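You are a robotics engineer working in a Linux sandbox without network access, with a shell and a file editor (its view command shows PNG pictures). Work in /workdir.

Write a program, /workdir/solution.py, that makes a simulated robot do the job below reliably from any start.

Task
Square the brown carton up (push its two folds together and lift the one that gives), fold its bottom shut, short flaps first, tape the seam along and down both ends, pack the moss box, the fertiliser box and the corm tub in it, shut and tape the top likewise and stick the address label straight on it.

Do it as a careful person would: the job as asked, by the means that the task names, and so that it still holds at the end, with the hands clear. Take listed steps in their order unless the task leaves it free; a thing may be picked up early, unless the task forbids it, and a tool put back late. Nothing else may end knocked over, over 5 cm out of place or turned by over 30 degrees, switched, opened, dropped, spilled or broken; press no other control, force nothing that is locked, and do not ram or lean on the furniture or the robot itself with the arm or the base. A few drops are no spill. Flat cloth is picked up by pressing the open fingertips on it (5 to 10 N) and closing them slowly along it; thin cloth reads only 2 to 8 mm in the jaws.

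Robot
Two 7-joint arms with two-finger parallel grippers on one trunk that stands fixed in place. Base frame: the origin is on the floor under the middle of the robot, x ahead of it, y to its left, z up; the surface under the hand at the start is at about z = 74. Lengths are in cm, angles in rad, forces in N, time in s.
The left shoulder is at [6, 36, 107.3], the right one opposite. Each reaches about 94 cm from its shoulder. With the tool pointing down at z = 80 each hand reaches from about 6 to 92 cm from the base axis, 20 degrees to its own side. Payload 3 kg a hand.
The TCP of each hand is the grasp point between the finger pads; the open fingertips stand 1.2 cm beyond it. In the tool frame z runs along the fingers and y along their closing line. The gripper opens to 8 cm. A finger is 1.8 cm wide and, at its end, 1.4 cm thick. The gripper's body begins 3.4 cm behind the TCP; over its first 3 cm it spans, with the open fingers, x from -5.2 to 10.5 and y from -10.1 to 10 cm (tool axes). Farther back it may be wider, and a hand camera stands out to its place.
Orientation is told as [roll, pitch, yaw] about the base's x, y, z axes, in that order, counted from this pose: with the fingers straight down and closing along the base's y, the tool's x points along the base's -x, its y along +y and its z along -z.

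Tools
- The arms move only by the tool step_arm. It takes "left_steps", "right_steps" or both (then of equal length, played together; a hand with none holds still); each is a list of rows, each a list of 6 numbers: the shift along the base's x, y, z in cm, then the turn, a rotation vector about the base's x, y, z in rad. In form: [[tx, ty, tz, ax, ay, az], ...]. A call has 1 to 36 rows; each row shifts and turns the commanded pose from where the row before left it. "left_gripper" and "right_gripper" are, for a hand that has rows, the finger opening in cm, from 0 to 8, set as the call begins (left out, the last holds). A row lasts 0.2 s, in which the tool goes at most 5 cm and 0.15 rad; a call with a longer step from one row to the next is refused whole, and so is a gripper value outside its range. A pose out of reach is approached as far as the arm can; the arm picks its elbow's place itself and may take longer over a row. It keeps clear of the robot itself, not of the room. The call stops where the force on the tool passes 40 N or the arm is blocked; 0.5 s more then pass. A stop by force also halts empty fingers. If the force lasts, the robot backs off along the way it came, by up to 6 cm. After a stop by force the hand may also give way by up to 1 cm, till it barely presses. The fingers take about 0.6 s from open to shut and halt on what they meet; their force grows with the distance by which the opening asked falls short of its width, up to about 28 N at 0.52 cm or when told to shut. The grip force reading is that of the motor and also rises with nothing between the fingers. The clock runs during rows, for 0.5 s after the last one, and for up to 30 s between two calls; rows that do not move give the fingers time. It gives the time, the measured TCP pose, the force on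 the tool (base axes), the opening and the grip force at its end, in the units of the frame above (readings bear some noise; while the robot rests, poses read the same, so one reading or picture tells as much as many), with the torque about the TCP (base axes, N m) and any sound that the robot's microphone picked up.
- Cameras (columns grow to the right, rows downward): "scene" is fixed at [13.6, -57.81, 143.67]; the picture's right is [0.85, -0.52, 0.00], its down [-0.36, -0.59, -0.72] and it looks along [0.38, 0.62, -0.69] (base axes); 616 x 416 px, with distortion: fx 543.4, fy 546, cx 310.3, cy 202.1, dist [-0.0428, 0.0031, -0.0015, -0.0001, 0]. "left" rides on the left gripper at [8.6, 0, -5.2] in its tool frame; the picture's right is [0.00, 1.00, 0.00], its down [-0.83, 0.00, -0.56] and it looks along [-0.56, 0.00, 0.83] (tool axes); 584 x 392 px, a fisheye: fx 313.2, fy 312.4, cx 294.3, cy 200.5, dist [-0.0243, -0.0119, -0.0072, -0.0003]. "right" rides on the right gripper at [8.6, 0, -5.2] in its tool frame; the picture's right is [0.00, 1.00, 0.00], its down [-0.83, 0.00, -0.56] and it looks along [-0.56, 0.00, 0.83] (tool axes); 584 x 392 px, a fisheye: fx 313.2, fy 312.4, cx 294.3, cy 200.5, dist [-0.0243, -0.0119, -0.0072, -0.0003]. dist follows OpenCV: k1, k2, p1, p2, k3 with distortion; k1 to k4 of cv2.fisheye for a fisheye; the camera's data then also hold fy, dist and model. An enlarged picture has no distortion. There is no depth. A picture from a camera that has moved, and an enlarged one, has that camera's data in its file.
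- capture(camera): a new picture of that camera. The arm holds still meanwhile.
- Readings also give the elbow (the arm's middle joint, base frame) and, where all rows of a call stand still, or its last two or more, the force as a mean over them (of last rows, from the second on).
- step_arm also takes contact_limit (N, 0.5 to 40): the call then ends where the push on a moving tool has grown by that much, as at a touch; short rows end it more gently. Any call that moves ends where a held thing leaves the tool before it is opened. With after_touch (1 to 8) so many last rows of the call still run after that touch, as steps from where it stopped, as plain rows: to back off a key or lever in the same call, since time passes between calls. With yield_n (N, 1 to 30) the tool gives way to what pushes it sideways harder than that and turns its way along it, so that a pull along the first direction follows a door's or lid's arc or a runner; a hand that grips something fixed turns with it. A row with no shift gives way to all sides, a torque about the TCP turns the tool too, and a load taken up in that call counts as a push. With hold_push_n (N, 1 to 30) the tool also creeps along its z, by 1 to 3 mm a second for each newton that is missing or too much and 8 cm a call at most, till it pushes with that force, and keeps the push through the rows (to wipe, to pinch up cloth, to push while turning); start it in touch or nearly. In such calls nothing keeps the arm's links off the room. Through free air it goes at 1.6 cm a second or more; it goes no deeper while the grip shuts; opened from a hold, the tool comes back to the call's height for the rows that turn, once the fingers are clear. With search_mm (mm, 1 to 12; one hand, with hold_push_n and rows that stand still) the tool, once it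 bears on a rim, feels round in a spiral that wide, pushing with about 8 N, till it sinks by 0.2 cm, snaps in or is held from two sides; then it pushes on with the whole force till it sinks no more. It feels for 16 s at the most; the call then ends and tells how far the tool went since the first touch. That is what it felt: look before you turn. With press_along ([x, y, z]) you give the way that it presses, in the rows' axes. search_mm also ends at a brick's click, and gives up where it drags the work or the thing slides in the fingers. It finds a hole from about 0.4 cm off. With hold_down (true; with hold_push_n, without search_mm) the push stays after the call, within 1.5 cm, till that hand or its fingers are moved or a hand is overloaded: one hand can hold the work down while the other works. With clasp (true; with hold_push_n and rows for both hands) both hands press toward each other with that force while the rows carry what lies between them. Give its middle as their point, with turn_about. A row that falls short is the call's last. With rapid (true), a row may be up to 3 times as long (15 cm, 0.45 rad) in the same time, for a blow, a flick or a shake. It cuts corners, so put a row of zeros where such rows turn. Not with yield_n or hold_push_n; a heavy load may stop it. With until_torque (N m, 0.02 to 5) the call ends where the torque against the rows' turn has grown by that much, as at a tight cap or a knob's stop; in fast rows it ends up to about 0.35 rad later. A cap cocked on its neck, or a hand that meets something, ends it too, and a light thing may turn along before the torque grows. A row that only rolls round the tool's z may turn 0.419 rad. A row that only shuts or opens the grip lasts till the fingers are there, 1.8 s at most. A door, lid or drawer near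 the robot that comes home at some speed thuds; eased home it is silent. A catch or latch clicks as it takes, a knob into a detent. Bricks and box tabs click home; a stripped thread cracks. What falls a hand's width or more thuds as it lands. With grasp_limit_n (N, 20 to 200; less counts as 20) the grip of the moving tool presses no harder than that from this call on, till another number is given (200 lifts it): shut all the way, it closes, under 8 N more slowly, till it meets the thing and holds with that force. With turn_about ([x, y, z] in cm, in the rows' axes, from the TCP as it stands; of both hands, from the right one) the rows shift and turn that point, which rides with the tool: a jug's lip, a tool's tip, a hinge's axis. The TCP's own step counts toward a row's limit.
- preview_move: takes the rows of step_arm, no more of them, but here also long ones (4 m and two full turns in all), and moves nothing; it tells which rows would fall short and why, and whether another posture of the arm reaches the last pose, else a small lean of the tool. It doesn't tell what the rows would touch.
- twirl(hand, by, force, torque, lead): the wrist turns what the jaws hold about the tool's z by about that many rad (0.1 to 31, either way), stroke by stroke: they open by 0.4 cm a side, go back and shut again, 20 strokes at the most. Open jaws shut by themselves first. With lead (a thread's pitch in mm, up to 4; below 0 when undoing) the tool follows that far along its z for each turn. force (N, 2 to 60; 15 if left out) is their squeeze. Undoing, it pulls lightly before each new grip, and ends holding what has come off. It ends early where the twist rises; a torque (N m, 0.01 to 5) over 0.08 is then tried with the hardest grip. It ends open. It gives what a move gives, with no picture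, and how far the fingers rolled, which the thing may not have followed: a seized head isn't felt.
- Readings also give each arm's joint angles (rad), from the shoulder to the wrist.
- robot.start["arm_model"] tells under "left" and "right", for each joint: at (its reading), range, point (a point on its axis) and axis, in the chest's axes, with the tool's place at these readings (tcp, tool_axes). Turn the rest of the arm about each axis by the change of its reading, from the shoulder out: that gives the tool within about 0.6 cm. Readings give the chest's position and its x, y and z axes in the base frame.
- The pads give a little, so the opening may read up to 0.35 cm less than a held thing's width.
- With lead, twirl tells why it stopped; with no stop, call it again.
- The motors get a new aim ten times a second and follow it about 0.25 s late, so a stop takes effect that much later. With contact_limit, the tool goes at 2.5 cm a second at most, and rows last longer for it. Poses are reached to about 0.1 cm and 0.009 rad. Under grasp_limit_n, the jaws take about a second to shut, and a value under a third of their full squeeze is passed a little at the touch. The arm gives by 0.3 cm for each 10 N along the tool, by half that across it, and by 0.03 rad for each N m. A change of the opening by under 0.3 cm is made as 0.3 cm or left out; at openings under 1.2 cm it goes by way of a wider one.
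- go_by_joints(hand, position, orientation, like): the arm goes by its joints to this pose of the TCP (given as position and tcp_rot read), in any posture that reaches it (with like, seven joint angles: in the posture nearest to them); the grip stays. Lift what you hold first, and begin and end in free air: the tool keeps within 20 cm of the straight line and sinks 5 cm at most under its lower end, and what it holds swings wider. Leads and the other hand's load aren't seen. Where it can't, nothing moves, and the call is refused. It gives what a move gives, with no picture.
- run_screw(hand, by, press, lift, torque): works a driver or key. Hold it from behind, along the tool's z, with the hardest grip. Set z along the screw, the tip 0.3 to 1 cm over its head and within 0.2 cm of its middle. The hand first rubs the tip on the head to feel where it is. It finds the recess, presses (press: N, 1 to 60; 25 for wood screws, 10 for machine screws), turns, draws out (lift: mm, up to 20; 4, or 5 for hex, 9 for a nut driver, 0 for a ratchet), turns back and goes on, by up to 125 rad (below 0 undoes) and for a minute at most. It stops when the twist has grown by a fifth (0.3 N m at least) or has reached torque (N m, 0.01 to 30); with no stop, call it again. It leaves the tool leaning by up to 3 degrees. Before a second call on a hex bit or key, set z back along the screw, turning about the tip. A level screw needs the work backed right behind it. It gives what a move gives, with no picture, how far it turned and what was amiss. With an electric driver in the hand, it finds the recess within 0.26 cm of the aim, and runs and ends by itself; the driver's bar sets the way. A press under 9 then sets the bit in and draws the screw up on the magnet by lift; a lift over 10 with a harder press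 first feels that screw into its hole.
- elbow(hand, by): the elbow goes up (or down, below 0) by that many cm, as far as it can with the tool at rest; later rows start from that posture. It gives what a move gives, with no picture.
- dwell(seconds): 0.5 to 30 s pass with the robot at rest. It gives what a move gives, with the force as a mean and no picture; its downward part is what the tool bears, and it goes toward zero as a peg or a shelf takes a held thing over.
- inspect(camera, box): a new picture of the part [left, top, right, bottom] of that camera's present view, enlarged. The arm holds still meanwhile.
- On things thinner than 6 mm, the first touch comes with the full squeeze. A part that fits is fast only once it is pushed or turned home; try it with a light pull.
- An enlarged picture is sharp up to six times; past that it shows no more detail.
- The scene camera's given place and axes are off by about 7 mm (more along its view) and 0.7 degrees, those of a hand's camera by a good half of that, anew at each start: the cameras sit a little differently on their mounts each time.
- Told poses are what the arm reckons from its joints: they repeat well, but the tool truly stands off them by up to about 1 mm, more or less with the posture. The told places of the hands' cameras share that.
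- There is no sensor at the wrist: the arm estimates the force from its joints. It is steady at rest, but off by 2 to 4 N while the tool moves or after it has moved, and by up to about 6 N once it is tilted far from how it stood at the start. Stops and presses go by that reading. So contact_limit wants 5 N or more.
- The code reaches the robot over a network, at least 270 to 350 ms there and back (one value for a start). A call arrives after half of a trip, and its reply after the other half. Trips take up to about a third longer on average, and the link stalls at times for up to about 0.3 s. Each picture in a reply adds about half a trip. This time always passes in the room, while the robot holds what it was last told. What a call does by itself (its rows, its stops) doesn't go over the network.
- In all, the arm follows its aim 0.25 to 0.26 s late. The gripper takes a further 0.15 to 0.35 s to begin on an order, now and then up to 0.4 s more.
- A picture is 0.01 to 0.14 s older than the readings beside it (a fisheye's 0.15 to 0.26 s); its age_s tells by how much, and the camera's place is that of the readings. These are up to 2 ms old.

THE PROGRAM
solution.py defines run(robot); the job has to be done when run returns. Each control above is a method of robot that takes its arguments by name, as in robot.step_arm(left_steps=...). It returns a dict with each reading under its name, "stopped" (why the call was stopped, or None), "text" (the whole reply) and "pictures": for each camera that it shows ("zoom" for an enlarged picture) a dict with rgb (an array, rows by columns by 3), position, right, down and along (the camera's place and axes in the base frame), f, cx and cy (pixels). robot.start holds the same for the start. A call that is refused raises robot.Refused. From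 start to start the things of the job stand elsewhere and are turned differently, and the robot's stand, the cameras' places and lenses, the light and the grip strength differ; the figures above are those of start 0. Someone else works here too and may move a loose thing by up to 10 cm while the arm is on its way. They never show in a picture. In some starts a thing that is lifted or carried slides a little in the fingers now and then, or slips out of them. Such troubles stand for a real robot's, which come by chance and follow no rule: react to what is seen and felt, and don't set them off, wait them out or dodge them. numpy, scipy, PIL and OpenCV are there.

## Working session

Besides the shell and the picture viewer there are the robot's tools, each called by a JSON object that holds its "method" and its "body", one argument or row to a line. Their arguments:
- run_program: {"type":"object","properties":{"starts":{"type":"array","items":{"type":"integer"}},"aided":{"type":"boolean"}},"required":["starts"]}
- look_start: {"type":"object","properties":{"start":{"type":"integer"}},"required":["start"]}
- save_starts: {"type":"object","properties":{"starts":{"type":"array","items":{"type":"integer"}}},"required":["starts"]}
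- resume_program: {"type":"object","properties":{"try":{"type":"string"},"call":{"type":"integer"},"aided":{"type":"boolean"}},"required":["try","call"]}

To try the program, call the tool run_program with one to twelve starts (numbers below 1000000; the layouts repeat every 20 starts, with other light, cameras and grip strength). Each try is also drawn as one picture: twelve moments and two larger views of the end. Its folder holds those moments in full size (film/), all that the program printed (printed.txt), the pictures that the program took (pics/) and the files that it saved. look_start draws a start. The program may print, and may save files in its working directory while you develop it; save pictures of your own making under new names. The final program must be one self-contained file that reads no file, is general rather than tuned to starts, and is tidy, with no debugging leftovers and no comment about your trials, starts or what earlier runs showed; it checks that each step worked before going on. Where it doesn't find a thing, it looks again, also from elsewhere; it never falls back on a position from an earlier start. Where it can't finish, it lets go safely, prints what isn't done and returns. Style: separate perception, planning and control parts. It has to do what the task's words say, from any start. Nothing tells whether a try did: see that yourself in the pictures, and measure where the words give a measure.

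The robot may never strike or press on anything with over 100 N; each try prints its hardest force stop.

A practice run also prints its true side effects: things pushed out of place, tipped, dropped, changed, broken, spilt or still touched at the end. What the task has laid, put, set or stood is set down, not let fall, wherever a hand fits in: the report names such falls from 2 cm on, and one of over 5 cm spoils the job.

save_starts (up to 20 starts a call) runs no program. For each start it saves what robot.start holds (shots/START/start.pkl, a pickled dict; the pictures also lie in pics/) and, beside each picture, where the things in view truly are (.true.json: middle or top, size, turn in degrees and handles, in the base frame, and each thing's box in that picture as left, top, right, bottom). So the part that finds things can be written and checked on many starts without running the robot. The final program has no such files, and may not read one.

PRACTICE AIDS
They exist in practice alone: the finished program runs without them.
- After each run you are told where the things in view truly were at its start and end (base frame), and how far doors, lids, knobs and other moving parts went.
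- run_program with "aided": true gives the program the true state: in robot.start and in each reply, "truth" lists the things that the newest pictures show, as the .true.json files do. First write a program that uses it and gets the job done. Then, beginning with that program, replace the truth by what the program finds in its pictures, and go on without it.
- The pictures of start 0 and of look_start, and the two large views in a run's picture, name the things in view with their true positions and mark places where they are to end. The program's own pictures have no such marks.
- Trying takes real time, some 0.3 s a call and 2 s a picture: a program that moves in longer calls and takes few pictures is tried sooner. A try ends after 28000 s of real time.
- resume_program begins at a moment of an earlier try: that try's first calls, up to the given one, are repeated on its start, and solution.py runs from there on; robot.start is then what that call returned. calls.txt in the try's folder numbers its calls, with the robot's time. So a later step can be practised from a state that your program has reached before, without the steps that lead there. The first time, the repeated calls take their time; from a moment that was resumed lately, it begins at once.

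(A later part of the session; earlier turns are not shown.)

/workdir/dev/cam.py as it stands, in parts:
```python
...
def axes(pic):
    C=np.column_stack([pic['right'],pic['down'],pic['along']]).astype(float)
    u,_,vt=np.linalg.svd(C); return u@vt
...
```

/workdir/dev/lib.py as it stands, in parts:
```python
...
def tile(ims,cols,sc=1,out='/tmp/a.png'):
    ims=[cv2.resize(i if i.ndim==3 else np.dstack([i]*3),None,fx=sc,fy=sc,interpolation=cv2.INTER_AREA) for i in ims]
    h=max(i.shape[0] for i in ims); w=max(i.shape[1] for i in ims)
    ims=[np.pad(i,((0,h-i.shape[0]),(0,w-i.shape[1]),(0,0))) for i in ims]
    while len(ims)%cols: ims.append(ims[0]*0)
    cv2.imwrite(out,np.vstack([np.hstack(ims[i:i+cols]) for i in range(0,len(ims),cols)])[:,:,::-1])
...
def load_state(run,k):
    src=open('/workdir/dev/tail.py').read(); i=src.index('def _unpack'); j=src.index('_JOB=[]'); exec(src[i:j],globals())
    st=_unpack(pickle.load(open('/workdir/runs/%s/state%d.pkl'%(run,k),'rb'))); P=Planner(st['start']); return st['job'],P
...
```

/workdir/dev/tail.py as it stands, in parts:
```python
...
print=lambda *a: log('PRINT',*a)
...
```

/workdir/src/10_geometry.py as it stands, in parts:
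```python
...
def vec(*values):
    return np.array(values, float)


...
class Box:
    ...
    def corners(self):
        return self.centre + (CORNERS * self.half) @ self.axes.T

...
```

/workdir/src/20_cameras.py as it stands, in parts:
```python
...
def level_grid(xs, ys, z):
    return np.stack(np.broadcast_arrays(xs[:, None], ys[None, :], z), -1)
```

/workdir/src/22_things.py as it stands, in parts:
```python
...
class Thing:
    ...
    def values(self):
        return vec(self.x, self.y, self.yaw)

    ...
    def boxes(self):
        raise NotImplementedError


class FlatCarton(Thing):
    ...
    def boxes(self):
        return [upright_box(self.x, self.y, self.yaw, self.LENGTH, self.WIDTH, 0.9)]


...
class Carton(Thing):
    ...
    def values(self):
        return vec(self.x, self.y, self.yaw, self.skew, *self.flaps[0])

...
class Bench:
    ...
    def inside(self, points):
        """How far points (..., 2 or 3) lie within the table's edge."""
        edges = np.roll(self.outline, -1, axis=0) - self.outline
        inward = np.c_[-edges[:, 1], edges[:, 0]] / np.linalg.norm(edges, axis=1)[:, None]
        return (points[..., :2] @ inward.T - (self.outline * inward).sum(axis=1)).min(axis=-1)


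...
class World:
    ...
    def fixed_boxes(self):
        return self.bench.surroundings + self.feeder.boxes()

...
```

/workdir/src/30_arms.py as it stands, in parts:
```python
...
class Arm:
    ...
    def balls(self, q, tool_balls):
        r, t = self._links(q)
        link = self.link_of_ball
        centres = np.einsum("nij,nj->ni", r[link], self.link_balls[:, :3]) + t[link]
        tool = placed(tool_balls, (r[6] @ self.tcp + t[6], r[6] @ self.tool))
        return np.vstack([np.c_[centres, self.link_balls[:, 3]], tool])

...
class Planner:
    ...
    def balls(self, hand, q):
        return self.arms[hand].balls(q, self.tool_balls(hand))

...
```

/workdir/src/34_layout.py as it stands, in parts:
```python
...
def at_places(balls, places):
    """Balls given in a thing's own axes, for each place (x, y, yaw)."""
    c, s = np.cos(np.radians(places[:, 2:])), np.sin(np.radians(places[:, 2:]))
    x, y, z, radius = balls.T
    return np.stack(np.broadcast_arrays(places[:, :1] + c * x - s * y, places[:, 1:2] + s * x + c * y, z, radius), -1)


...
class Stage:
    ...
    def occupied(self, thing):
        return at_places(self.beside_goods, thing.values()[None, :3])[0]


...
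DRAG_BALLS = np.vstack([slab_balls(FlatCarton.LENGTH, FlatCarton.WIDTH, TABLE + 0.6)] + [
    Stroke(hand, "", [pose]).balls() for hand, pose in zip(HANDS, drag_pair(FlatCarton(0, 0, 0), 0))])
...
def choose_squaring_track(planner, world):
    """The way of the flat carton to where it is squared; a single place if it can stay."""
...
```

```bash
cd /workdir && sed -n '/STEP 1 /,/STEP 3/p' runs/089_start159/log.txt | grep -v capt | cut -c1-125 | head -48; python3 - <<'E'
exec(open('/workdir/dev/lib.py').read())
import glob
d='/workdir/runs/089_start159/'
tile([d+'s376.png',d+'film/'+sorted(os.listdir(d+'film'))[0],d+'film/'+sorted(os.listdir(d+'film'))[1],d+'film/'+sorted(os.listdir(d+'film'))[2]])
E
```

```text
STEP 1 make room call 21 t=34
  #22 go_b park:36 R(56.4 -57.4 107.7) F(-0 -1 1) o7.99 q(1.2 -0.0 -1.6 2.0 -0.0 1.1 -0.4)
  #23 go_b travel:28 L(44.7 6.2 86.9) F(-0 -1 -0) o7.99 q(0.3 0.2 0.3 2.4 -0.1 0.5 1.1)
  FIT Article moss (44.8 6.3 22.2) v1 ERR 0.22 -0.08 0.2 | z76.0 tilt0
  #25 step close_in:118 L(44.9 6.3 81.9) F(-0 -0 0) o6.90
  #26 step close_in:119 L(44.9 6.3 77.9) F(-0 -2 0) o6.90
  #27 step take:130 L(44.9 6.3 78.0) F(-0 -1 0) o4.21
  #28 step take:137 L(44.8 6.3 79.9) F(0 -1 -2) o4.21
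  #29 step take:138 L(44.8 6.3 86.9) F(-1 -2 -1) o4.21
  #30 go_b travel:28 L(39.0 10.7 86.9) F(-0 -1 -1) o4.21 q(0.2 0.0 0.4 2.7 -0.0 0.4 -0.9)
  #31 step set_down:151 L(39.0 10.7 79.4) F(-0 -0 -0) o4.21
  #32 step set_down:152 L(39.0 10.7 78.0) F(-0 0 0) o4.21
  #33 step let_go_of:144 L(39.0 10.7 78.0) F(-0 -0 -0) o5.73
  #34 step set_down:155 L(39.0 10.7 86.9) F(-1 -1 -1) o5.73
  PLACES ['(49.5 -14.7 -91.0)', '(45.0 -11.7 -86.0)', '(51.0 -13.2 -101.0)', '(43.5 -16.2 -96.0)']
STEP 2 square the carton call 34 t=94
  #35 go_b views_round:52 L(45.1 -12.4 105.0) F(-1 0 0) o5.73 q(0.5 0.3 0.5 1.7 -0.1 1.3 0.4)
  MOVED moss box (44.6 6.3 76.0) -> (39.0 10.9 76.0)
  #37 go_b park:36 L(38.0 13.9 112.0) F(0 -2 -2) o5.73 q(0.3 -0.5 0.3 2.5 0.2 1.2 0.5)
  #38 go_b views_round:52 R(45.0 -26.0 105.0) F(-0 -2 -0) o7.99 q(0.1 -0.4 0.1 2.5 0.0 1.1 -0.4)
  #40 go_b park:36 R(56.4 -57.3 107.8) F(0 -1 -0) o7.99 q(1.2 -0.0 -1.6 2.0 -0.0 1.1 -0.4)
  FIT FlatCarton  (54.7 -19.3 -88.9) v2 
  #41 go_b travel:28 L(54.5 -8.4 85.1) F(1 -1 -1) o5.73 q(0.7 0.6 0.0 1.8 -0.0 0.7 -0.0)
  #42 go_b travel:28 R(55.0 -30.3 85.3) F(0 -0 -0) o7.99 q(0.1 0.2 0.1 2.4 -0.0 0.5 0.9)
  FIT FlatCarton  (54.8 -19.3 -89.6) v2 ERR 0.18 0.12 -0.8 | z74.2 w2 T0,?,0,0 B0,?,0,0
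  #45 step slide:195 L(54.5 -8.3 77.6) F(-1 -1 0) o4.91 R(55.0 -30.4 77.8) F(1 -2 0) o5.00
  #46 step slide:196 L(54.5 -8.3 76.8) F(-0 -0 -0) o4.91 R(54.9 -30.3 76.9) F(1 -1 0) o5.00
  #47 step slide:198 L(54.5 -8.3 76.3) F(-3 0 5) o4.91 R(54.9 -30.3 76.3) F(-1 -2 5) o5.01
  #48 step slide:201 L(54.5 -8.3 76.2) F(-3 1 7) o4.91 R(55.0 -30.4 76.3) F(-2 -2 10) o5.01
  #49 step slide:202 L(44.8 -5.2 76.2) F(4 2 6) o4.89 R(42.7 -27.1 76.4) F(5 -3 9) o4.98 thud
  #50 step slide:203 L(44.6 -5.2 85.1) F(-0 -1 -1) o4.91 R(42.4 -27.1 85.2) F(0 -1 -1) o5.00
  #51 go_b park:36 R(56.5 -57.3 107.7) F(1 -2 -1) o5.00 q(-0.1 0.0 -0.3 2.0 0.0 1.1 -0.4)
  #52 go_b views_round:52 L(33.9 -9.5 105.0) F(1 -0 -1) o4.91 q(0.5 0.0 0.5 2.1 0.0 1.1 0.4)
  MOVED corm tub (37.6 -10.2 76.6) -> (45.5 -15.7 2.5)
  #54 go_b park:36 L(38.0 16.8 112.0) F(-0 -1 -0) o4.91 q(0.2 -0.6 0.3 2.5 0.2 1.2 0.4)
  #55 go_b views_round:52 R(33.9 -22.9 105.0) F(1 -1 -1) o5.00 q(0.3 -0.7 0.2 2.7 0.1 1.2 -0.2)
  #57 go_b park:36 R(56.5 -57.3 107.8) F(-0 -2 0) o5.00 q(1.4 -0.0 -1.8 2.0 -0.0 1.1 -0.4)
  FIT FlatCarton  (43.7 -15.8 -94.9) v2 
  #58 go_b travel:28 L(45.2 2.5 84.2) F(2 -2 -0) o4.91 q(0.5 0.3 0.2 2.4 -0.0 0.4 -1.0)
  #59 go_b travel:28 R(42.1 -34.2 84.1) F(-0 -1 1) o5.00 q(1.7 0.7 -1.5 2.7 1.3 0.8 0.8)
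  FIT FlatCarton  (43.9 -15.8 -95.2) v2 ERR -0.05 0.19 -0.1 | z74.2 w2 T0,?,0,0 B0,?,0,0
  #62 step open_out:222 L(45.3 2.5 77.2) F(0 -0 1) o3.02 R(42.0 -34.1 77.1) F(-0 -1 -0) o3.00
  #63 step open_out:223 L(45.3 1.7 75.4) F(-1 -0 -1) o3.02 R(42.2 -33.3 76.1) F(2 -2 0) o3.00
  #64 step open_out:224 R(42.2 -32.8 76.1) F(1 -2 -0) o3.00 STOP stopped in row 7 (right hand): the force on the tool changed
  #65 step open_out:228 L(45.4 1.8 75.4) F(0 20 6) o3.02 R(42.3 -32.9 76.0) F(0 -19 -1) o3.00
  #66 step open_out:229 L(45.4 1.7 75.4) F(1 17 4) o3.02 R(42.2 -32.9 77.5) F(-1 -18 1) o3.00
  #67 step open_out:233 L(45.3 1.6 75.4) F(2 13 -0) o3.02 R(42.3 -32.9 78.5) F(-2 -14 1) o3.00
  #68 step open_out:233 L(45.2 1.1 75.4) F(2 13 0) o3.02 R(42.2 -32.9 80.1) F(-1 -13 2) o3.00Traceback (most recent call last):
  File "<stdin>", line 4, in <module>
TypeError: tile() missing 1 required positional argument: 'cols'
```

```bash
cd /workdir && cat dev/lib.py | cut -c1-220
```

```text
import pickle,sys,time,glob,os,json
for f in sorted(glob.glob('/workdir/src/*.py')): exec(compile(open(f).read(),f,'exec'))
np.set_printoptions(precision=2,suppress=True,linewidth=200)
def survey(s):
    shots,T=pickle.load(open(f'/workdir/runs/059_start{s}/survey.pkl','rb')); return [Shot(**x) for x in shots],T
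SS=[0,1,2,8,13,14,17,19]
def tile(ims,cols,sc=1,out='/tmp/a.png'):
    ims=[cv2.resize(i if i.ndim==3 else np.dstack([i]*3),None,fx=sc,fy=sc,interpolation=cv2.INTER_AREA) for i in ims]
    h=max(i.shape[0] for i in ims); w=max(i.shape[1] for i in ims)
    ims=[np.pad(i,((0,h-i.shape[0]),(0,w-i.shape[1]),(0,0))) for i in ims]
    while len(ims)%cols: ims.append(ims[0]*0)
    cv2.imwrite(out,np.vstack([np.hstack(ims[i:i+cols]) for i in range(0,len(ims),cols)])[:,:,::-1])
def sviews(s):
    shots,T=survey(s)
    if not os.path.exists(f'/tmp/mm{s}.pkl'): pickle.dump(find_mounts(shots),open(f'/tmp/mm{s}.pkl','wb'))
    m=pickle.load(open(f'/tmp/mm{s}.pkl','rb')); tt={h:table_tints([x for x in shots if x.hand==h]) for h in HANDS}
    return [View(x,m[x.hand],tt[x.hand]) for x in shots],T
def err(th,c,yaw,per=180):
    if th is None: return '      NONE      '
    d=vec(th.x,th.y,0)-c; e=heading(yaw); return '%5.2f %5.2f %4.1f'%(d@e,d@across(e),wrap(th.yaw-yaw,per))
def start(s): return pickle.load(open(f'/workdir/shots/{s}/start.pkl','rb'))
def why(P,hand,poses,seed,partner):
    arm=P.arms[hand]; q=vec(*seed)
    for pose in poses:
        q=arm.solve(pose,q)
        if q is None: print('   none'); return
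        b=P.balls(hand,q)
        def am(a,c,o1=0,o2=0):
            d=np.linalg.norm(a[:,None,:3]-c[None,:,:3],axis=2)-a[:,None,3]-c[None,:,3]; i,j=np.unravel_index(d.argmin(),d.shape); return '%.1f(%d,%d)'%(d.min(),i+o1,j+o2)
        print('   ',q,'room %.2f'%arm.room(q),am(b[24:],b[:9],24),am(b[24:40],b[9:17],24,9),am(b[43:],b[9:19],43,9),am(b[12:],P.pedestals,12),'arms',am(b,partner) if partner is not None else '')
def whyg(P,g):
    partner=None
    for s in g:
        P.load[s.hand]=s.load; P.opening[s.hand]=5; print(s.posture)
        why(P,s.hand,s.poses,POSTURE[s.posture],partner)
        q,m=P.follow(s.hand,s.poses,vec(*POSTURE[s.posture]),partner)
        partner=None if q is None else P.balls(s.hand,q[0])
class Run:
    def __init__(s,name):
        s.d=d='/workdir/runs/'+name; D=pickle.load(open(d+'/data.pkl','rb')); s.fits=D['fits']; s.mounts,s.tables=D['eyes']; s.shots={x['n']:x for x in D['shots']}
    def view(s,n):
        x=s.shots[n]; pic=dict(x['picture'],rgb=np.ascontiguousarray(cv2.imread(s.d+'/s%d.png'%n)[:,:,::-1]))
        sh=Shot(x['hand'],pic,x['tool'],x['opening'],x['partner']); sh.truth=x['truth']; return View(sh,s.mounts[sh.hand],s.tables[sh.hand])
def overlay(v,things=(),colour=None):
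    im=v.shot.picture['rgb'].copy()
    if colour: im=np.dstack([((v.evidence(colour)+1)*127).astype(np.uint8)]*3)
    im[v.free==0]//=2
    for th,c in zip(things,((255,0,0),(0,255,0),(0,0,255))):
        for S in th.solids():
            S2=np.vstack([S]+[(S+x)/2 for x in S]); cv2.polylines(im,[cv2.convexHull(v.shot.pixels((S2-v.place)@v.axes).astype(np.int32))],True,c)
    return im
def true_carton(T,guess):
    g=lambda n:T.get('brown carton '+n); C=lambda x:vec(*x['centre']); e=None
    for n,s in (('front top flap',1),('front bottom flap',-1),('back top flap',-1),('back bottom flap',1)):
        if g(n): e=s*unit(g(n)['axis']); break
    if e is None or not(g('left wall') and g('right wall')): return None
    yaw=math.degrees(math.atan2(e[1],e[0])); m=(C(g('left wall'))+C(g('right wall')))/2
    up='bottom' if guess.stance=='on flaps' or (guess.stance=='lying' and guess.flaps[1]==OPEN) else 'top'; dn='top' if up=='bottom' else 'bottom'
    names=('left','right','front','back') if up=='bottom' else ('left','right','back','front')
    fl=lambda end,k:tuple(g(a+' '+end+' flap')['now'] if g(a+' '+end+' flap') else guess.flaps[k][i] for i,a in enumerate(names))
    sk=(90-g('left wall')['now'])*(1 if up=='bottom' else -1)
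    return Carton(m[0],m[1],guess.yaw+wrap(yaw-guess.yaw,180),guess.stance,(fl(up,0),fl(dn,1)),sk)
def carton_cases(runs):
    for name in runs:
        R=Run(name)
        for f in R.fits:
            if f['guesses'][0][0]=='Carton' and f['ns']:
                gs=[Carton(**g[1]) for g in f['guesses']]; vs=[R.view(n) for n in f['ns']]
                T={x['name']:x for v in vs for x in v.shot.truth}; t=true_carton(T,gs[0])
                if t:
                    if 'green tape gun' in T:
                        x=T['green tape gun']
                        for v in vs: v.hide([b.widened() for b in Gun(*x['centre'][:2],x['yaw']).boxes()])
                    yield name,f,vs,gs,t
def load_state(run,k):
    src=open('/workdir/dev/tail.py').read(); i=src.index('def _unpack'); j=src.index('_JOB=[]'); exec(src[i:j],globals())
    st=_unpack(pickle.load(open('/workdir/runs/%s/state%d.pkl'%(run,k),'rb'))); P=Planner(st['start']); return st['job'],P
def qlog(run,n):
    l=[l for l in open('/workdir/runs/%s/log.txt'%run) if l.startswith('  #%d '%n)][0]; return vec(*map(float,l.split('q(')[1].split(')')[0].split()))
```

```bash
cd /workdir && cat >> dev/lib.py <<'E'
def tilef(files,cols=2,sc=1): tile([cv2.imread(f)[:,:,::-1] for f in files],cols,sc)
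def plan_view(world,extra=(),balls=None,out=None,sc=6):
    im=np.full((int(70*sc),int(110*sc),3),255,np.uint8); px=lambda p:np.c_[(45-p[:,1])*sc,(90-p[:,0])*sc].astype(np.int32)
    g=level_grid(np.arange(20,90,1.),np.arange(-65,45,1.),0).reshape(-1,3)
    for p in px(g[world.bench.inside(g)>0]): cv2.circle(im,tuple(map(int,p)),1,(200,200,200),-1)
    if balls is not None:
        for b in balls[balls[:,2]-balls[:,3]<80]: cv2.circle(im,tuple(map(int,px(b[None])[0])),max(1,int(b[3]*sc)),(255,200,120),-1)
    for b in world.boxes(): cv2.polylines(im,[cv2.convexHull(px(b.corners()))],True,(0,0,0))
    for t in extra:
        for b in t.boxes(): cv2.polylines(im,[cv2.convexHull(px(b.corners()))],True,(255,0,0))
    return im
E
cat > /tmp/t1.py <<'E'
exec(open('/workdir/dev/lib.py').read())
job,P=load_state('089_start159',1); w=job['world']; print(w.bench)
j2,_=load_state('089_start159',2)
P.boxes=w.fixed_boxes(); track=choose_squaring_track(P,w)
occ=np.vstack([*at_places(DRAG_BALLS, track)] + [stage.occupied(place) for stage, place in j2['places'].items()])
d='/workdir/runs/089_start159/'
tile([plan_view(j2['world'],[],occ),cv2.imread(d+'s376.png')[:,:,::-1]],2)
E
python3 /tmp/t1.py; grep -n "class Bench" -A32 src/22_things.py
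```

```text
Bench(outline=array([[ 99.5,  16.5],
       [ 34.5,  16.5],
       [ 34. ,   6. ],
       [ 34. ,   1.5],
       [ 34.5, -85. ],
       [ 99.5, -85. ]]), surroundings=[Box(centre=array([101.06, -19.67,  78.53]), axes=array([[ 0.8 ,  0.16,  0.58],
       [-0.13,  0.99, -0.09],
       [-0.59,  0.  ,  0.81]]), half=array([15. , 90. , 16.5])), Box(centre=array([ 54.01, -88.19,  83.5 ]), axes=array([[ 1., -0.,  0.],
       [ 0.,  1.,  0.],
       [ 0.,  0.,  1.]]), half=array([60. , 30. ,  9.5]))])
398:class Bench:
399-    """The table's outline and what stands round the work place."""
400-    outline: np.ndarray
401-    surroundings: list
402-
403-    def inside(self, points):
404-        """How far points (..., 2 or 3) lie within the table's edge."""
405-        edges = np.roll(self.outline, -1, axis=0) - self.outline
406-        inward = np.c_[-edges[:, 1], edges[:, 0]] / np.linalg.norm(edges, axis=1)[:, None]
407-        return (points[..., :2] @ inward.T - (self.outline * inward).sum(axis=1)).min(axis=-1)
408-
409-
410-def find_bench(views, gun, feeder):
411-    """Maps the bare table, the foot of the leaflet behind the work place and the things right of the gun."""
412-    xs, ys = np.arange(15.0, 100, 0.5), np.arange(-85.0, 50, 0.5)
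413-    grid = level_grid(xs, ys, TABLE)
414-    votes = sum((view.sample(view.evidence("table"), grid) > 0).astype(int) for view in views)
415-    bare = (votes >= 2) | (colour_map(views, "table", grid) > -0.2) & (votes > 0)
416-    bare = cv2.morphologyEx(bare.astype(np.uint8), cv2.MORPH_OPEN, np.ones((5, 5), np.uint8))
417-    _, labels, stats, _ = cv2.connectedComponentsWithStats(bare)
418-    large = np.flatnonzero(stats[1:, cv2.CC_STAT_AREA] > 0.05 * stats[1:, cv2.CC_STAT_AREA].max()) + 1
419-    outline = cv2.convexHull(grid[np.isin(labels, large)][:, :2].astype(np.float32))[:, 0].astype(float)
420-
421-    paper = cv2.blur(colour_map(views, "paper", grid), (3, 3)) > 0
422-    paper[xs < gun.x + 8] = False
423-    columns = np.flatnonzero((ys > gun.y + 15) & (ys < feeder.y - 12) & paper.any(axis=0))
424-    if len(columns) < 20:
425-        return None
426-    foot_x, foot_y = xs[paper[:, columns].argmax(axis=0)] - 0.5, ys[columns]
427-    foot = max((Thing(x, foot_y.mean(), yaw) for yaw in np.arange(-20.0, 21) for x in np.unique(foot_x)),
428-               key=lambda line: (np.abs((np.c_[foot_x - line.x, foot_y - line.y] @ line.along[:2])) < 0.7).sum())
429-    lean = yawed(foot.yaw) @ rotation(Y, 36)
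430-    leaflet = Box(foot.at(0, 0, TABLE) + lean @ vec(15, 0, 16.5), lean, vec(15, 90, 16.5))
```

View /tmp/a.png

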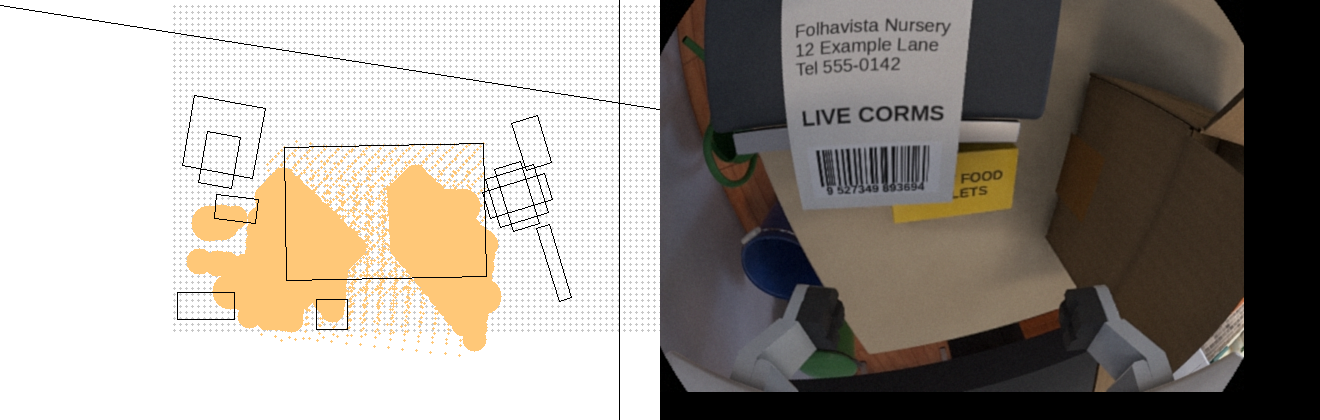

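```bash
cd /workdir && cat dev/fake.py | cut -c1-200; cat fk; python3 - <<'E'
import glob,re
best={}
for f in sorted(glob.glob('/workdir/runs/*/state1.pkl')):
    m=re.search(r'(\d+)_start(\d+)',f); best[int(m[2])%20]=m[0]
print(sorted(best.items()))
E
```

```text
# kinematic dry run: python3 dev/fake.py starts...
exec(open('/workdir/dev/lib.py').read())
import multiprocessing as mp, traceback
def world_of(s):
    f=f'/tmp/w{s}.pkl'
    if not os.path.exists(f): pickle.dump(find_world(sviews(s)[0]),open(f,'wb'))
    return pickle.load(open(f,'rb'))
class Fake:
    class Refused(Exception): pass
    def __init__(s,st):
        s.start=st; s.P=Planner(st); s.q={h:vec(*st[h+'_joint angles']) for h in HANDS}; s.op={h:8. for h in HANDS}; s.n=0; s.rows=0
        s.cmd={h:s.P.arms[h].pose(s.q[h]) for h in HANDS}; s.out=[]; s.sq=False; s.worst={}
    def rep(s,stopped=None):
        r=dict(stopped=stopped,text='heard: snap, rip',t=0); s.n+=1
        for h in HANDS:
            p,R=s.cmd[h]; r.update({h+'_position':p.copy(),h+'_tcp_rot':Rotation.from_matrix(R@TOOL_DOWN.T).as_euler('xyz'),h+'_joint angles':s.q[h],h+'_ft_force':[0,-8 if h=='right' and s.sq else 8 i
        return r
    def where(s):
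        fr=sys._getframe(1)
        while type(fr.f_locals.get('self')).__name__!='Job' or fr.f_code.co_name in('travel','travel_both','park','roll'): fr=fr.f_back
        return fr
    def check(s,hs):
        fr=s.where(); P=s.job.planner; W=s.job.world
        B={h:P.balls(h,s.q[h]) for h in HANDS}; g={'arms':gap_between(B['left'],B['right'])}
        for h in hs:
            g['room'+h[0]]=10*P.arms[h].room(s.q[h]); g['self'+h[0]]=P.body_gap(B[h],None)+1
            if W: g['fixed'+h[0]]=float(gap_to_boxes(B[h],W.fixed_boxes()+(W.gun.boxes() if W.gun and 'gun' not in fr.f_code.co_name else [])))+0.5
        if g['arms']<1.5:
            a,c=B['left'],B['right']; d=np.linalg.norm(a[:,None,:3]-c[None,:,:3],axis=2)-a[:,None,3]-c[None,:,3]; s.pair=np.unravel_index(d.argmin(),d.shape); g['arms%d-%d'%tuple(x//4*4 for x in s.pai
        for k,v in g.items():
            key=(fr.f_code.co_name,k)
            if v<s.worst.get(key,(1.5,))[0]: s.worst[key]=(v,fr.f_lineno)
    def step_arm(s,**k):
        hs=[h for h in HANDS if h+'_steps' in k]; fr=s.where(); name=fr.f_code.co_name
        s.sq=name=='open_out'; rows=len(k[hs[0]+'_steps']); s.rows+=rows+4; stop=None
        if name=='open_out' and k.get('contact_limit')==6: rows=1; stop='touch'
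        for h in hs:
            if h+'_gripper' in k:
                s.op[h]=k[h+'_gripper']
                if s.op[h]==0: s.op[h]=fr.f_locals['grip'].width if name=='take' else 2.2 if h=='right' else 0.3
                s.job.planner.opening[h]=s.op[h]
        for i in range(rows):
            for h in hs:
                r=vec(*k[h+'_steps'][i]); p,R=s.cmd[h]; s.cmd[h]=p+r[:3],Rotation.from_rotvec(r[3:]).as_matrix()@R
                if i%3==0 or i==rows-1:
                    q=s.P.arms[h].solve(s.cmd[h],s.q[h],12)
                    if q is None: s.worst[name,'IK'+h[0]]=(-9,fr.f_lineno)
                    else: s.q[h]=q
            if i%3==0 or i==rows-1: s.check(hs)
        return s.rep(stop)
    def go_by_joints(s,hand,position,orientation,like):
        s.rows+=15; s.q[hand]=vec(*like); s.cmd[hand]=s.P.arms[hand].pose(s.q[hand]); return s.rep()
    def dwell(s,seconds): s.rows+=5*seconds; return s.rep()
    def capture(s,camera): s.n+=1; return dict(pictures={camera:None})
class FV:
    def hide(s,b): pass
Eyes._view=lambda s,shot:FV()
find_mounts=lambda s:None; table_tints=lambda s:None
_fw=find_world
def draw(s,W,job):
    im=np.full((330,500,3),255,np.uint8); px=lambda p:np.c_[(35-p[:,1])*5,(88-p[:,0])*5].astype(np.int32)
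    cv2.polylines(im,[px(W.bench.outline)],True,(0,0,0))
    def bx(b,c): cv2.polylines(im,[cv2.convexHull(px(b.corners()[b.corners()[:,2]<b.corners()[:,2].min()+.1]))],True,c)
    for b in W.boxes(): bx(b,(150,150,150))
    for b in job.world.carton.boxes(): bx(b,(0,0,255))
    for st,c in((BOTTOM,(255,0,0)),(TOP,(0,160,0)),(TURNING,(0,160,255))): bx(job.places[st].boxes()[0],c)
    for a in job.world.goods.values(): bx(a.boxes()[0],(255,0,255))
    cv2.putText(im,str(s),(5,20),0,.6,(0,0,0)); cv2.imwrite('/tmp/lay%d.png'%s,im)
def dry(s):
    global untaped_parts,find_world,fit_outline,find_gun,coloured_share
    Job.still_there=lambda *a:True; untaped_parts=lambda *a:[]; W=WORLDS[s]; find_world=lambda v:W
    fit_outline=lambda v,c,g,*a,**k:g[0] if v else None; find_gun=lambda v,near:near; coloured_share=lambda *a:1.0
    r=Fake(start(s)); job=r.job=Job(r); o='%d:'%s; t0=time.time()
    for name,step in job.steps():
        try:
            step()
            if name=='make room': draw(s,W,job); o+=' '.join(str(p.values()[:3].round()) for p in job.places.values())
        except Exception as e:
            o+=' FAIL %s: %s @%s'%(name,repr(e),[(f.name,f.lineno) for f in traceback.extract_tb(e.__traceback__)][1:5])
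            if isinstance(e,NoWay):
                tb=e.__traceback__
                while tb.tb_next: tb=tb.tb_next
                L=tb.tb_frame.f_locals; P=job.planner; h=L['hand']; o+='\n   goal %s start gap %.1f'%(L['poses'][0][0],P.gap(h,L['start'],L['partner']))
                for q in P.postures(h,L['poses'],L['seeds'],L['partner'])[:2] or [P.arms[h].solve(L['poses'][0],L['seeds'][0])]:
                    if q is not None: b=P.balls(h,q); o+='\n   q%s body %.1f boxes %s merit %.1f\n'%(q,P.body_gap(b,L['partner']),np.array([gap_to_boxes(b[9:],[x]) for x in P.boxes]).round(),P.follow(
            break
    o+=' calls %d robot %.0fs cpu %.0fs '%(r.n,r.rows*.2,time.time()-t0)+' '.join('%s/%s %.1f@%d'%(*k,*v) for k,v in r.worst.items())
    return o
if __name__=='__main__':
    ss=[int(a) for a in sys.argv[1:]] or SS
    del find_mounts,table_tints; exec(open('/workdir/src/20_cameras.py').read())
    WORLDS={s:world_of(s) for s in ss}; find_mounts=lambda s:None; table_tints=lambda s:None
    with mp.Pool(2) as p:
        for o in p.map(dry,ss,1): print(o)
cd /workdir; OMP_NUM_THREADS=1 python3 dev/fake.py $* 2>&1 | sed 's/fold_long_flaps.arms40-44 1.2@...//; s/take_label.fixedl 0.4@... stick_label.arms48-48 -1.7@...//' | cut -c1-420
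[(0, '078_start100'), (1, '075_start1'), (2, '089_start142'), (3, '078_start103'), (4, '078_start104'), (5, '089_start145'), (6, '078_start106'), (7, '085_start127'), (8, '089_start148'), (9, '085_start129'), (10, '079_start110'), (11, '089_start151'), (12, '089_start152'), (13, '085_start133'), (14, '085_start134'), (15, '089_start155'), (16, '089_start156'), (17, '089_start157'), (18, '089_start158'), (19, '089_start159')]
```

```bash
cd /workdir && sed -n 1,215p src/22_things.py
```

```text
# ======================================================================================
# Perception: the things
# ======================================================================================

class Window:
    """An undistorted close-up of one view round a point, in which outlines are tried against a colour."""

    def __init__(self, view, colour, centre, reach, cell):
        self.place, self.cell = view.place, cell
        self.axes = axes_zy(centre - view.place, view.axes[:, 1])
        self.focal = np.linalg.norm(centre - view.place) / cell
        self.half = int(reach / cell)
        offsets = np.arange(-self.half, self.half + 1) / self.focal
        points = self.place + level_grid(offsets, offsets, 1.0).transpose(1, 0, 2) @ self.axes.T
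        self.evidence = view.sample(view.evidence(colour), points)
        self.free = view.sample(view.free, points)

    def draw(self, solids):
        mask = np.zeros(self.evidence.shape, np.uint8)
        for corners in solids:
            rays = (corners - self.place) @ self.axes
            pixels = rays[:, :2] / np.maximum(rays[:, 2:], 1.0) * self.focal + self.half
            cv2.fillConvexPoly(mask, cv2.convexHull((pixels * 16).astype(np.int32)), 1, shift=4)
        return mask

    def score(self, solids):
        mask = self.draw(solids)
        return cv2.mean(self.evidence, mask)[0] * cv2.countNonZero(mask) * self.cell ** 2

    def tally(self, solids):
        """Seen and rightly coloured area inside the outline, and the same for a band round it."""
        mask = self.draw(solids)
        band = cv2.dilate(mask, np.ones((3, 3), np.uint8), iterations=int(1.0 / self.cell)) > mask
        return vec(*[(layer * region).sum() for region in (mask, band) for layer in (self.free, self.evidence > 0)],
                   mask.sum())


def climb(score, start, steps, rounds):
    """Pattern search for the highest score; the steps are halved so many times."""
    def explore(point, value, size):
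        for change in np.diag(size)[size > 0]:
            for trial in (point + change, point - change):
                result = score(trial)
                if result > value:
                    point, value = trial, result
                    break
        return point, value

    best, top = np.array(start, float), score(np.array(start, float))
    for size in [np.array(steps, float) / 2 ** k for k in range(rounds)]:
        point, value = explore(best, top, size)
        while value > top + 1e-3:
            best, top, leap = point, value, 2 * point - best
            point, value = explore(leap, score(leap), size)
            if value <= top + 1e-3:
                point, value = explore(best, top, size)
    return best, top


def fit_outline(views, colour, guesses, reach, cover=0.7, whole=0.4):
    """The thing, adjusted from the best guess so that its outline matches the colour; None if none does."""
    def windows(things, cells):
        centres = np.array([np.vstack(thing.solids()).mean(axis=0) for thing in things])
        spread = np.linalg.norm(centres - centres.mean(axis=0), axis=1).max()
        return [Window(view, colour, centres.mean(axis=0), reach + spread, reach / cells) for view in views]

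    def refine(guess, start, frames, scale, rounds):
        def score(values):
            solids = guess.moved(values).solids()
            return sum(frame.score(solids) for frame in frames) - guess.oddness(values)
        return (*climb(score, start, scale * guess.steps(), rounds), guess)

    if not views:
        return None
    frames = windows(guesses, 70)
    values, _, guess = max([refine(guess, guess.values(), frames, 1.0, 3) for guess in guesses], key=lambda result: result[1])
    frames = windows([guess.moved(values)], 220)
    thing = guess.moved(refine(guess, values, frames, 0.5, 5)[0])
    seen, right, band, spilt, area = sum(frame.tally(thing.solids()) for frame in frames)
    return thing if seen > whole * area and right > cover * seen and spilt < 0.3 * band else None


def colour_spots(views, colour, z, size, near=None, within=40.0, count=2, bench=None):
    """Middles (x, y) of the strongest patches of a colour at that height; with a bench, only those over it."""
    near = vec(55.0, -10.0) if near is None else near[:2]
    offsets = np.arange(-within - size, within + size, 0.5)
    xs, ys = near[0] + offsets, near[1] + offsets
    grid = level_grid(xs, ys, z)
    strength = cv2.GaussianBlur(colour_map(views, colour, grid), (0, 0), size / 1.5)
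    if bench:
        strength[bench.inside(grid) < 0.5] = -9
    strength[np.maximum.outer(np.abs(offsets), np.abs(offsets)) > within] = -9
    spots = []
    for _ in range(count):
        i, j = np.unravel_index(strength.argmax(), strength.shape)
        if strength[i, j] > -0.5:
            spots.append((xs[i], ys[j]))
        strength[np.hypot.outer(xs - xs[i], ys - ys[j]) < 1.5 * size] = -9
    return spots


def disc(centre, radius, axes=np.eye(3)):
    angles = np.arange(24) * math.pi / 12
    return centre + radius * np.c_[np.cos(angles), np.sin(angles)] @ axes[:, :2].T


@dataclass
class Thing:
    """Something that rests on the table at (x, y) with its first axis heading along yaw."""
    x: float
    y: float
    yaw: float

    @property
    def along(self):
        return heading(self.yaw)

    @property
    def side(self):
        return heading(self.yaw + 90)

    def at(self, along, side, z):
        return vec(self.x, self.y, z) + along * self.along + side * self.side

    def values(self):
        return vec(self.x, self.y, self.yaw)

    def steps(self):
        return vec(1.0, 1.0, 6.0)

    def moved(self, values):
        return replace(self, x=values[0], y=values[1], yaw=values[2])

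    def oddness(self, values):
        """How much a fit to these values is marked down, in square cm of outline."""
        return 0.0

    def near(self, thing, distance, angle):
        return math.hypot(self.x - thing.x, self.y - thing.y) < distance and abs(wrap(self.yaw - thing.yaw)) < angle

    def solids(self):
        """Convex sets of points whose outline has the thing's colour."""
        return [box.corners() for box in self.boxes()]

    def boxes(self):
        raise NotImplementedError


class FlatCarton(Thing):
    """The collapsed carton; its first axis runs from the left fold to the right one."""
    LENGTH, WIDTH = 33.2, 22.1

    def boxes(self):
        return [upright_box(self.x, self.y, self.yaw, self.LENGTH, self.WIDTH, 0.9)]


OPEN, CREASED, SHUT = (0, 0, 0, 0), (90, 90, 48, 48), (90, 90, 90, 90)


@dataclass
class Carton(Thing):
    """The opened carton, its first axis along the long walls.

    It lies on a long wall, stands on its flaps or stands on its shut end. For each end (the upper
    or near one first) it has the angles of the left, right, near and far flap: 0 is open, 90 shut.
    """
    stance: str = "lying"
    flaps: tuple = (OPEN, OPEN)
    skew: float = 0.0
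    LONG, SHORT, HIGH, FLAP = 10.35, 6.85, 4.55, 6.5
    MIDDLE = {"lying": 80.85, "on flaps": 85.1, "upright": 78.7}

    @property
    def middle(self):
        return self.at(0, 0, self.MIDDLE[self.stance])

    def with_flaps(self, *angles):
        """The same with the first end's flaps at these angles."""
        return replace(self, flaps=(angles, self.flaps[1]))

    def values(self):
        return vec(self.x, self.y, self.yaw, self.skew, *self.flaps[0])

    def steps(self):
        return vec(1.0, 1.0, 5.0, 4.0 * (self.stance != "upright"), *[12.0 * (a < 85) for a in self.flaps[0]])

    def moved(self, values):
        return replace(super().moved(values), skew=values[3]).with_flaps(*values[4:])

    def oddness(self, values):
        return 0.015 * float(((values[4:] - self.flaps[0]) ** 2).sum())

    def _panels(self):
        """The body's corners, then each open flap's, as (along, across, towards the first end)."""
        panels = [CORNERS * [self.LONG, self.SHORT, self.HIGH]]
        for end, angles in zip((1, -1), self.flaps):
            for (axis, sign), angle in zip(((0, -1), (0, 1), (1, -1), (1, 1)), angles):
                if angle < 85:
                    out, width = (self.LONG, self.SHORT - 0.5) if axis == 0 else (self.SHORT, self.LONG - 0.3)
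                    hinge = self.HIGH - 0.35 * (axis == 0)
                    panel = np.array([[sign * (out - r * sin(angle)), w, end * (hinge + r * cos(angle))]
                                      for r in (0, self.FLAP) for w in (-width, width)])
                    panels.append(panel[:, [axis, 1 - axis, 2]])
        return panels

    def solids(self):
        second, third = (Z, -self.side) if self.stance == "lying" else (self.side, Z)
        axes = np.array([self.along, cos(self.skew) * second + sin(self.skew) * self.along, third])
        return [self.middle + panel @ axes for panel in self._panels()]

    def boxes(self):
        frame, boxes = yawed(self.yaw), []
        for corners in self.solids():
            local = corners @ frame
            low, high = local.min(axis=0), local.max(axis=0)
```

```bash
cd /workdir && cat >> dev/lib.py <<'E'
LAY=dict([(0, '078_start100'), (1, '075_start1'), (2, '089_start142'), (3, '078_start103'), (4, '078_start104'), (5, '089_start145'), (6, '078_start106'), (7, '085_start127'), (8, '089_start148'), (9, '085_start129'), (10, '079_start110'), (11, '089_start151'), (12, '089_start152'), (13, '085_start133'), (14, '085_start134'), (15, '089_start155'), (16, '089_start156'), (17, '089_start157'), (18, '089_start158'), (19, '089_start159')])
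def lay_world(s): return load_state(LAY[s],1)[0]['world']
E
python3 - <<'E'
exec(open('/workdir/dev/lib.py').read())
for s in range(20):
    w=lay_world(s); o=w.bench.outline; x0=np.median(o[o[:,0]<o[:,0].min()+3,0]); y1=o[:,1].max(); R=lambda t:'%3.0f %3.0f %4.0f'%(t.x-x0,t.y-y1,t.yaw)
    b=w.bench.surroundings; foot=b[0].centre-b[0].axes@vec(15,0,16.5)
    print('%2d edge %.0f %.0f |car'%(s,x0,y1),R(w.carton),'|gun',R(w.gun),'|feed',R(w.feeder),'|leaf %.0f|'%(foot[0]-x0),' ;'.join('%3.0f %3.0f'%(g.x-x0,g.y-y1) for g in w.goods.values()),'|nb %.0f'%(b[1].centre[1]+30-y1))
E
```

```text
 0 edge 29 26 |car  15 -36  -94 |gun  25 -69   -3 |feed  32 -12    2 |leaf 43|   9  -3 ;  7 -12 ; 18 -12 |nb -84
 1 edge 40 16 |car  20 -41 -107 |gun  21 -69   -8 |feed  36  -8    1 |leaf 40|  18 -18 ; 20  -7 ;  7 -21 |nb -84
 2 edge 24 26 |car  16 -41  -56 |gun  20 -69  -15 |feed  29 -11  -10 |leaf 42|   9  -6 ; 15 -17 ;  6 -17 |nb -84
 3 edge 39 17 |car  23 -38 -110 |gun  22 -63    7 |feed  33 -12   -2 |leaf 42|   6  -6 ; 18  -6 ; 13 -15 |nb -78
 4 edge 29 17 |car  17 -40  -94 |gun  20 -64    4 |feed  31  -9   -2 |leaf 42|  12  -6 ; 14 -14 ;  5 -18 |nb -79
 5 edge 29 27 |car  13 -39 -106 |gun  21 -63    3 |feed  33 -10    1 |leaf 42|  18 -10 ;  8  -6 ;  6 -16 |nb -78
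 6 edge 30 22 |car  11 -38 -106 |gun  19 -67    5 |feed  32 -14  -10 |leaf 43|   5 -14 ;  7  -4 ; 18 -16 |nb -82
 7 edge 44 27 |car  13 -42  -73 |gun  21 -67  -14 |feed  28 -13    0 |leaf 46|   7  -6 ; 18 -17 ; 10 -17 |nb -82
 8 edge 29 32 |car   8 -40  -98 |gun  20 -69  -14 |feed  31  -8   -4 |leaf 42|  13  -5 ; 18 -18 ;  5 -16 |nb -84
 9 edge 39 12 |car  16 -40  -58 |gun  20 -65   -4 |feed  32 -10    8 |leaf 45|   8  -8 ; 18 -14 ;  5 -17 |nb -80
10 edge 39 32 |car   8 -41 -106 |gun  18 -69    6 |feed  36  -9   11 |leaf 38|  11  -6 ; 24 -10 ; 15 -17 |nb -84
11 edge 39 22 |car  13 -37  -87 |gun  21 -68   -1 |feed  32 -10    8 |leaf 44|   5  -5 ; 17 -10 ;  6 -15 |nb -83
12 edge 39 22 |car  12 -41  -94 |gun  18 -65   -2 |feed  32 -10    2 |leaf 46|  17  -6 ; 14 -18 ;  5  -9 |nb -80
13 edge 39 17 |car  21 -38 -114 |gun  19 -69   15 |feed  33  -9    7 |leaf 44|   6  -5 ; 15 -11 ;  8 -22 |nb -84
14 edge 24 12 |car  17 -41  -55 |gun  19 -65   14 |feed  31 -14    0 |leaf 42|   7  -7 ; 19  -6 ;  8 -15 |nb -80
15 edge 24 16 |car  22 -39  -91 |gun  20 -66   21 |feed  30  -9    2 |leaf 43|  16  -5 ; 15 -14 ;  5 -14 |nb -81
16 edge 34 27 |car  10 -42 -106 |gun  17 -70    3 |feed  34  -8    5 |leaf 37|  16  -6 ; 16 -19 ;  6  -7 |nb -85
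17 edge 29 32 |car  22 -38  -43 |gun  22 -68   -1 |feed  29 -13   -1 |leaf 46|   7  -6 ; 18  -7 ;  8 -16 |nb -83
18 edge 24 17 |car  14 -37  -75 |gun  19 -70  -18 |feed  34  -9   -2 |leaf 42|   7  -8 ; 12 -16 ; 22 -14 |nb -84
19 edge 34 16 |car  20 -36  -89 |gun  20 -60   17 |feed  33  -9  -10 |leaf 45|  10 -10 ; 21 -11 ;  3 -27 |nb -75
```

```bash
cd /workdir && nproc && sed -n 215,330p src/22_things.py && sed -n 431,466p src/22_things.py
```

```text
2
            low, high = local.min(axis=0), local.max(axis=0)
            boxes.append(Box(frame @ (low + high) / 2, frame, (high - low) / 2))
        return boxes


class Gun(Thing):
    """The tape gun lying on its side, its first axis from the handle to the nose."""
    HUB = (3.72, 0.92)

    def solids(self):
        handle = upright_box(*self.at(-8.7, -1.72, 0)[:2], self.yaw, 12.4, 2.1, 2.9, floor=75.45)
        return [handle.corners(), disc(self.at(*self.HUB, 79.4), 3.65)]

    def boxes(self):
        parts = [(-8.7, -1.7, 12.8, 2.2, 4.5), (*self.HUB, 10.8, 4.6, 5.6), (*self.HUB, 4.6, 10.8, 5.6),
                 (*self.HUB, 8.4, 8.4, 5.8), (11.5, -4.0, 8.2, 4.4, 5.5)]
        return [upright_box(*self.at(u, v, 0)[:2], self.yaw, *size) for u, v, *size in parts]


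class Feeder(Thing):
    """The label feeder, its first axis from the peel bar to the back."""

    def solids(self):
        return [self.boxes()[0].corners()]

    def boxes(self):
        label = self.label()
        return [upright_box(self.x, self.y, self.yaw, 11.8, 12.0, 7.5),
                upright_box(label.x, label.y, self.yaw, Label.LENGTH, Label.WIDTH, 7.5)]

    def label(self):
        """Where it offers its label."""
        return Label(*self.at(-3.95, 0, 0)[:2], self.yaw)


@dataclass
class Label(Thing):
    """The flat label, its first axis along its length."""
    z: float = 81.5
    LENGTH, WIDTH = 8.6, 5.6

    def boxes(self):
        return [upright_box(self.x, self.y, self.yaw, self.LENGTH, self.WIDTH, 0.0, floor=self.z)]


@dataclass
class Article(Thing):
    """One of the goods; size is its length, width and height as it rests."""
    name: str = ""
    size: tuple = ()

    @property
    def top(self):
        return TABLE + self.size[2]

    @property
    def round(self):
        return self.name == "corm tub" and self.size[2] > self.size[0]

    def steps(self):
        return vec(0.6, 0.6, 0.0 if self.round else 10.0)

    def boxes(self):
        return [upright_box(self.x, self.y, self.yaw, *self.size)]

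    def solids(self):
        if self.name != "corm tub":
            return super().solids()
        if self.round:
            return [np.vstack([disc(self.at(0, 0, self.top - d), 2.55) for d in (0, 1.1)])]
        axes = np.column_stack([self.side, Z])
        return [np.vstack([disc(self.at(2.6 - d, 0, TABLE + 2.55), 2.55, axes) for d in (0, 1.1)])]


# Colour and the ways of resting (the usual one first) of the goods, in the order of packing.
GOODS = {
    "moss box": ("green", [(9.5, 4.5, 4.0), (9.5, 4.0, 4.5), (4.5, 4.0, 9.5)]),
    "fertiliser box": ("yellow", [(7.0, 4.0, 3.0), (7.0, 3.0, 4.0), (4.0, 3.0, 7.0)]),
    "corm tub": ("purple", [(5.1, 5.1, 5.15), (5.15, 5.1, 5.1)]),
}
PRINTED = 0.5  # the least share of a printed thing's outline that shows its colour


def best_views(views, point, count=3):
    """The views that show the point most centrally and from nearest by."""
    def badness(view):
        ray = (point - view.place) @ view.axes
        around = point + 4 * level_grid(vec(-1, 0, 1), vec(-1, 0, 1), 0.0)
        return np.linalg.norm(ray) ** 2 / max(ray[2], 1.0) + 60 * (1 - view.sample(view.free, around).mean())
    return sorted(views, key=badness)[:count]


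def find_thing(views, colour, z, size, guesses_at, reach, cover=0.7, **where):
    """Tries the guesses at each patch of the colour in turn."""
    for x, y in colour_spots(views, colour, z, size, **where):
        found = fit_outline(best_views(views, vec(x, y, z)), colour, guesses_at(x, y), reach, cover)
        if found:
            return found
    return None


def find_flat_carton(views):
    flat = find_thing(views, "card", TABLE + 0.7, 16, lambda x, y: [
        FlatCarton(x, y, yaw) for yaw in range(-150, 0, 45)], 28, within=25.0)
    return flat and replace(flat, yaw=wrap(flat.yaw + 80, 180) - 80)


def find_gun(views, near=None):
    """The roll with its green hub marks the gun; the handle then gives its heading."""
    where = dict(near=vec(58, -45), within=25.0) if near is None else dict(near=near.at(*Gun.HUB, 0), within=16.0)
    for x, y in colour_spots(views, "green", 79.4, 6, count=4, **where):
        if colour_map(views, "card", disc(vec(x, y, 79.2), 4.7)[None]).mean() > -0.2:
            guesses = [Gun(*Gun(x, y, yaw).at(*-vec(*Gun.HUB), 0)[:2], yaw) for yaw in range(-180, 180, 15)]
            found = fit_outline(best_views(views, vec(x - 5, y, 78)), "green", guesses, 20)
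            if found:
                return replace(found, yaw=wrap(found.yaw))

    gun_side = min(box.corners()[:, 1].min() for box in gun.boxes())
    strip = (np.abs(grid[..., 0] - gun.x + 6) < 12) & (grid[..., 1] < min(gun_side - 1, gun.y - 11))
    taken = np.sort(grid[strip & (votes == 0) & (Bench(outline, []).inside(grid) > 2)][:, 1])
    edge = max(taken[-10] if len(taken) > 10 else -99, gun.y - 15)
    return Bench(outline, [leaflet, upright_box(gun.x, edge - 30, 0, 120, 60, 19)])


@dataclass
class World:
    """What is known to be on the bench; what is held or packed is left out."""
    bench: Bench
    gun: Gun
    feeder: Feeder
    carton: Thing
    goods: dict

    def fixed_boxes(self):
        return self.bench.surroundings + self.feeder.boxes()

    def boxes(self, without=None):
        things = [self.gun, self.carton, *self.goods.values()]
        return self.fixed_boxes() + [box for thing in things if thing and thing is not without for box in thing.boxes()]


def find_world(views):
    """Everything that the job needs."""
    gun, feeder = find_gun(views), find_feeder(views)
    bench = gun and feeder and find_bench(views, gun, feeder)
    goods = {name: find_article(views, name, near=vec(45, 10), within=25.0, bench=bench) for name in GOODS}
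    found = {"tape gun": gun, "label feeder": feeder, "bench": bench, "carton": find_flat_carton(views), **goods}
    for name, thing in found.items():
        if thing is None:
            raise Trouble("the %s was not found" % name)
    return World(bench, gun, feeder, found["carton"], goods)
```

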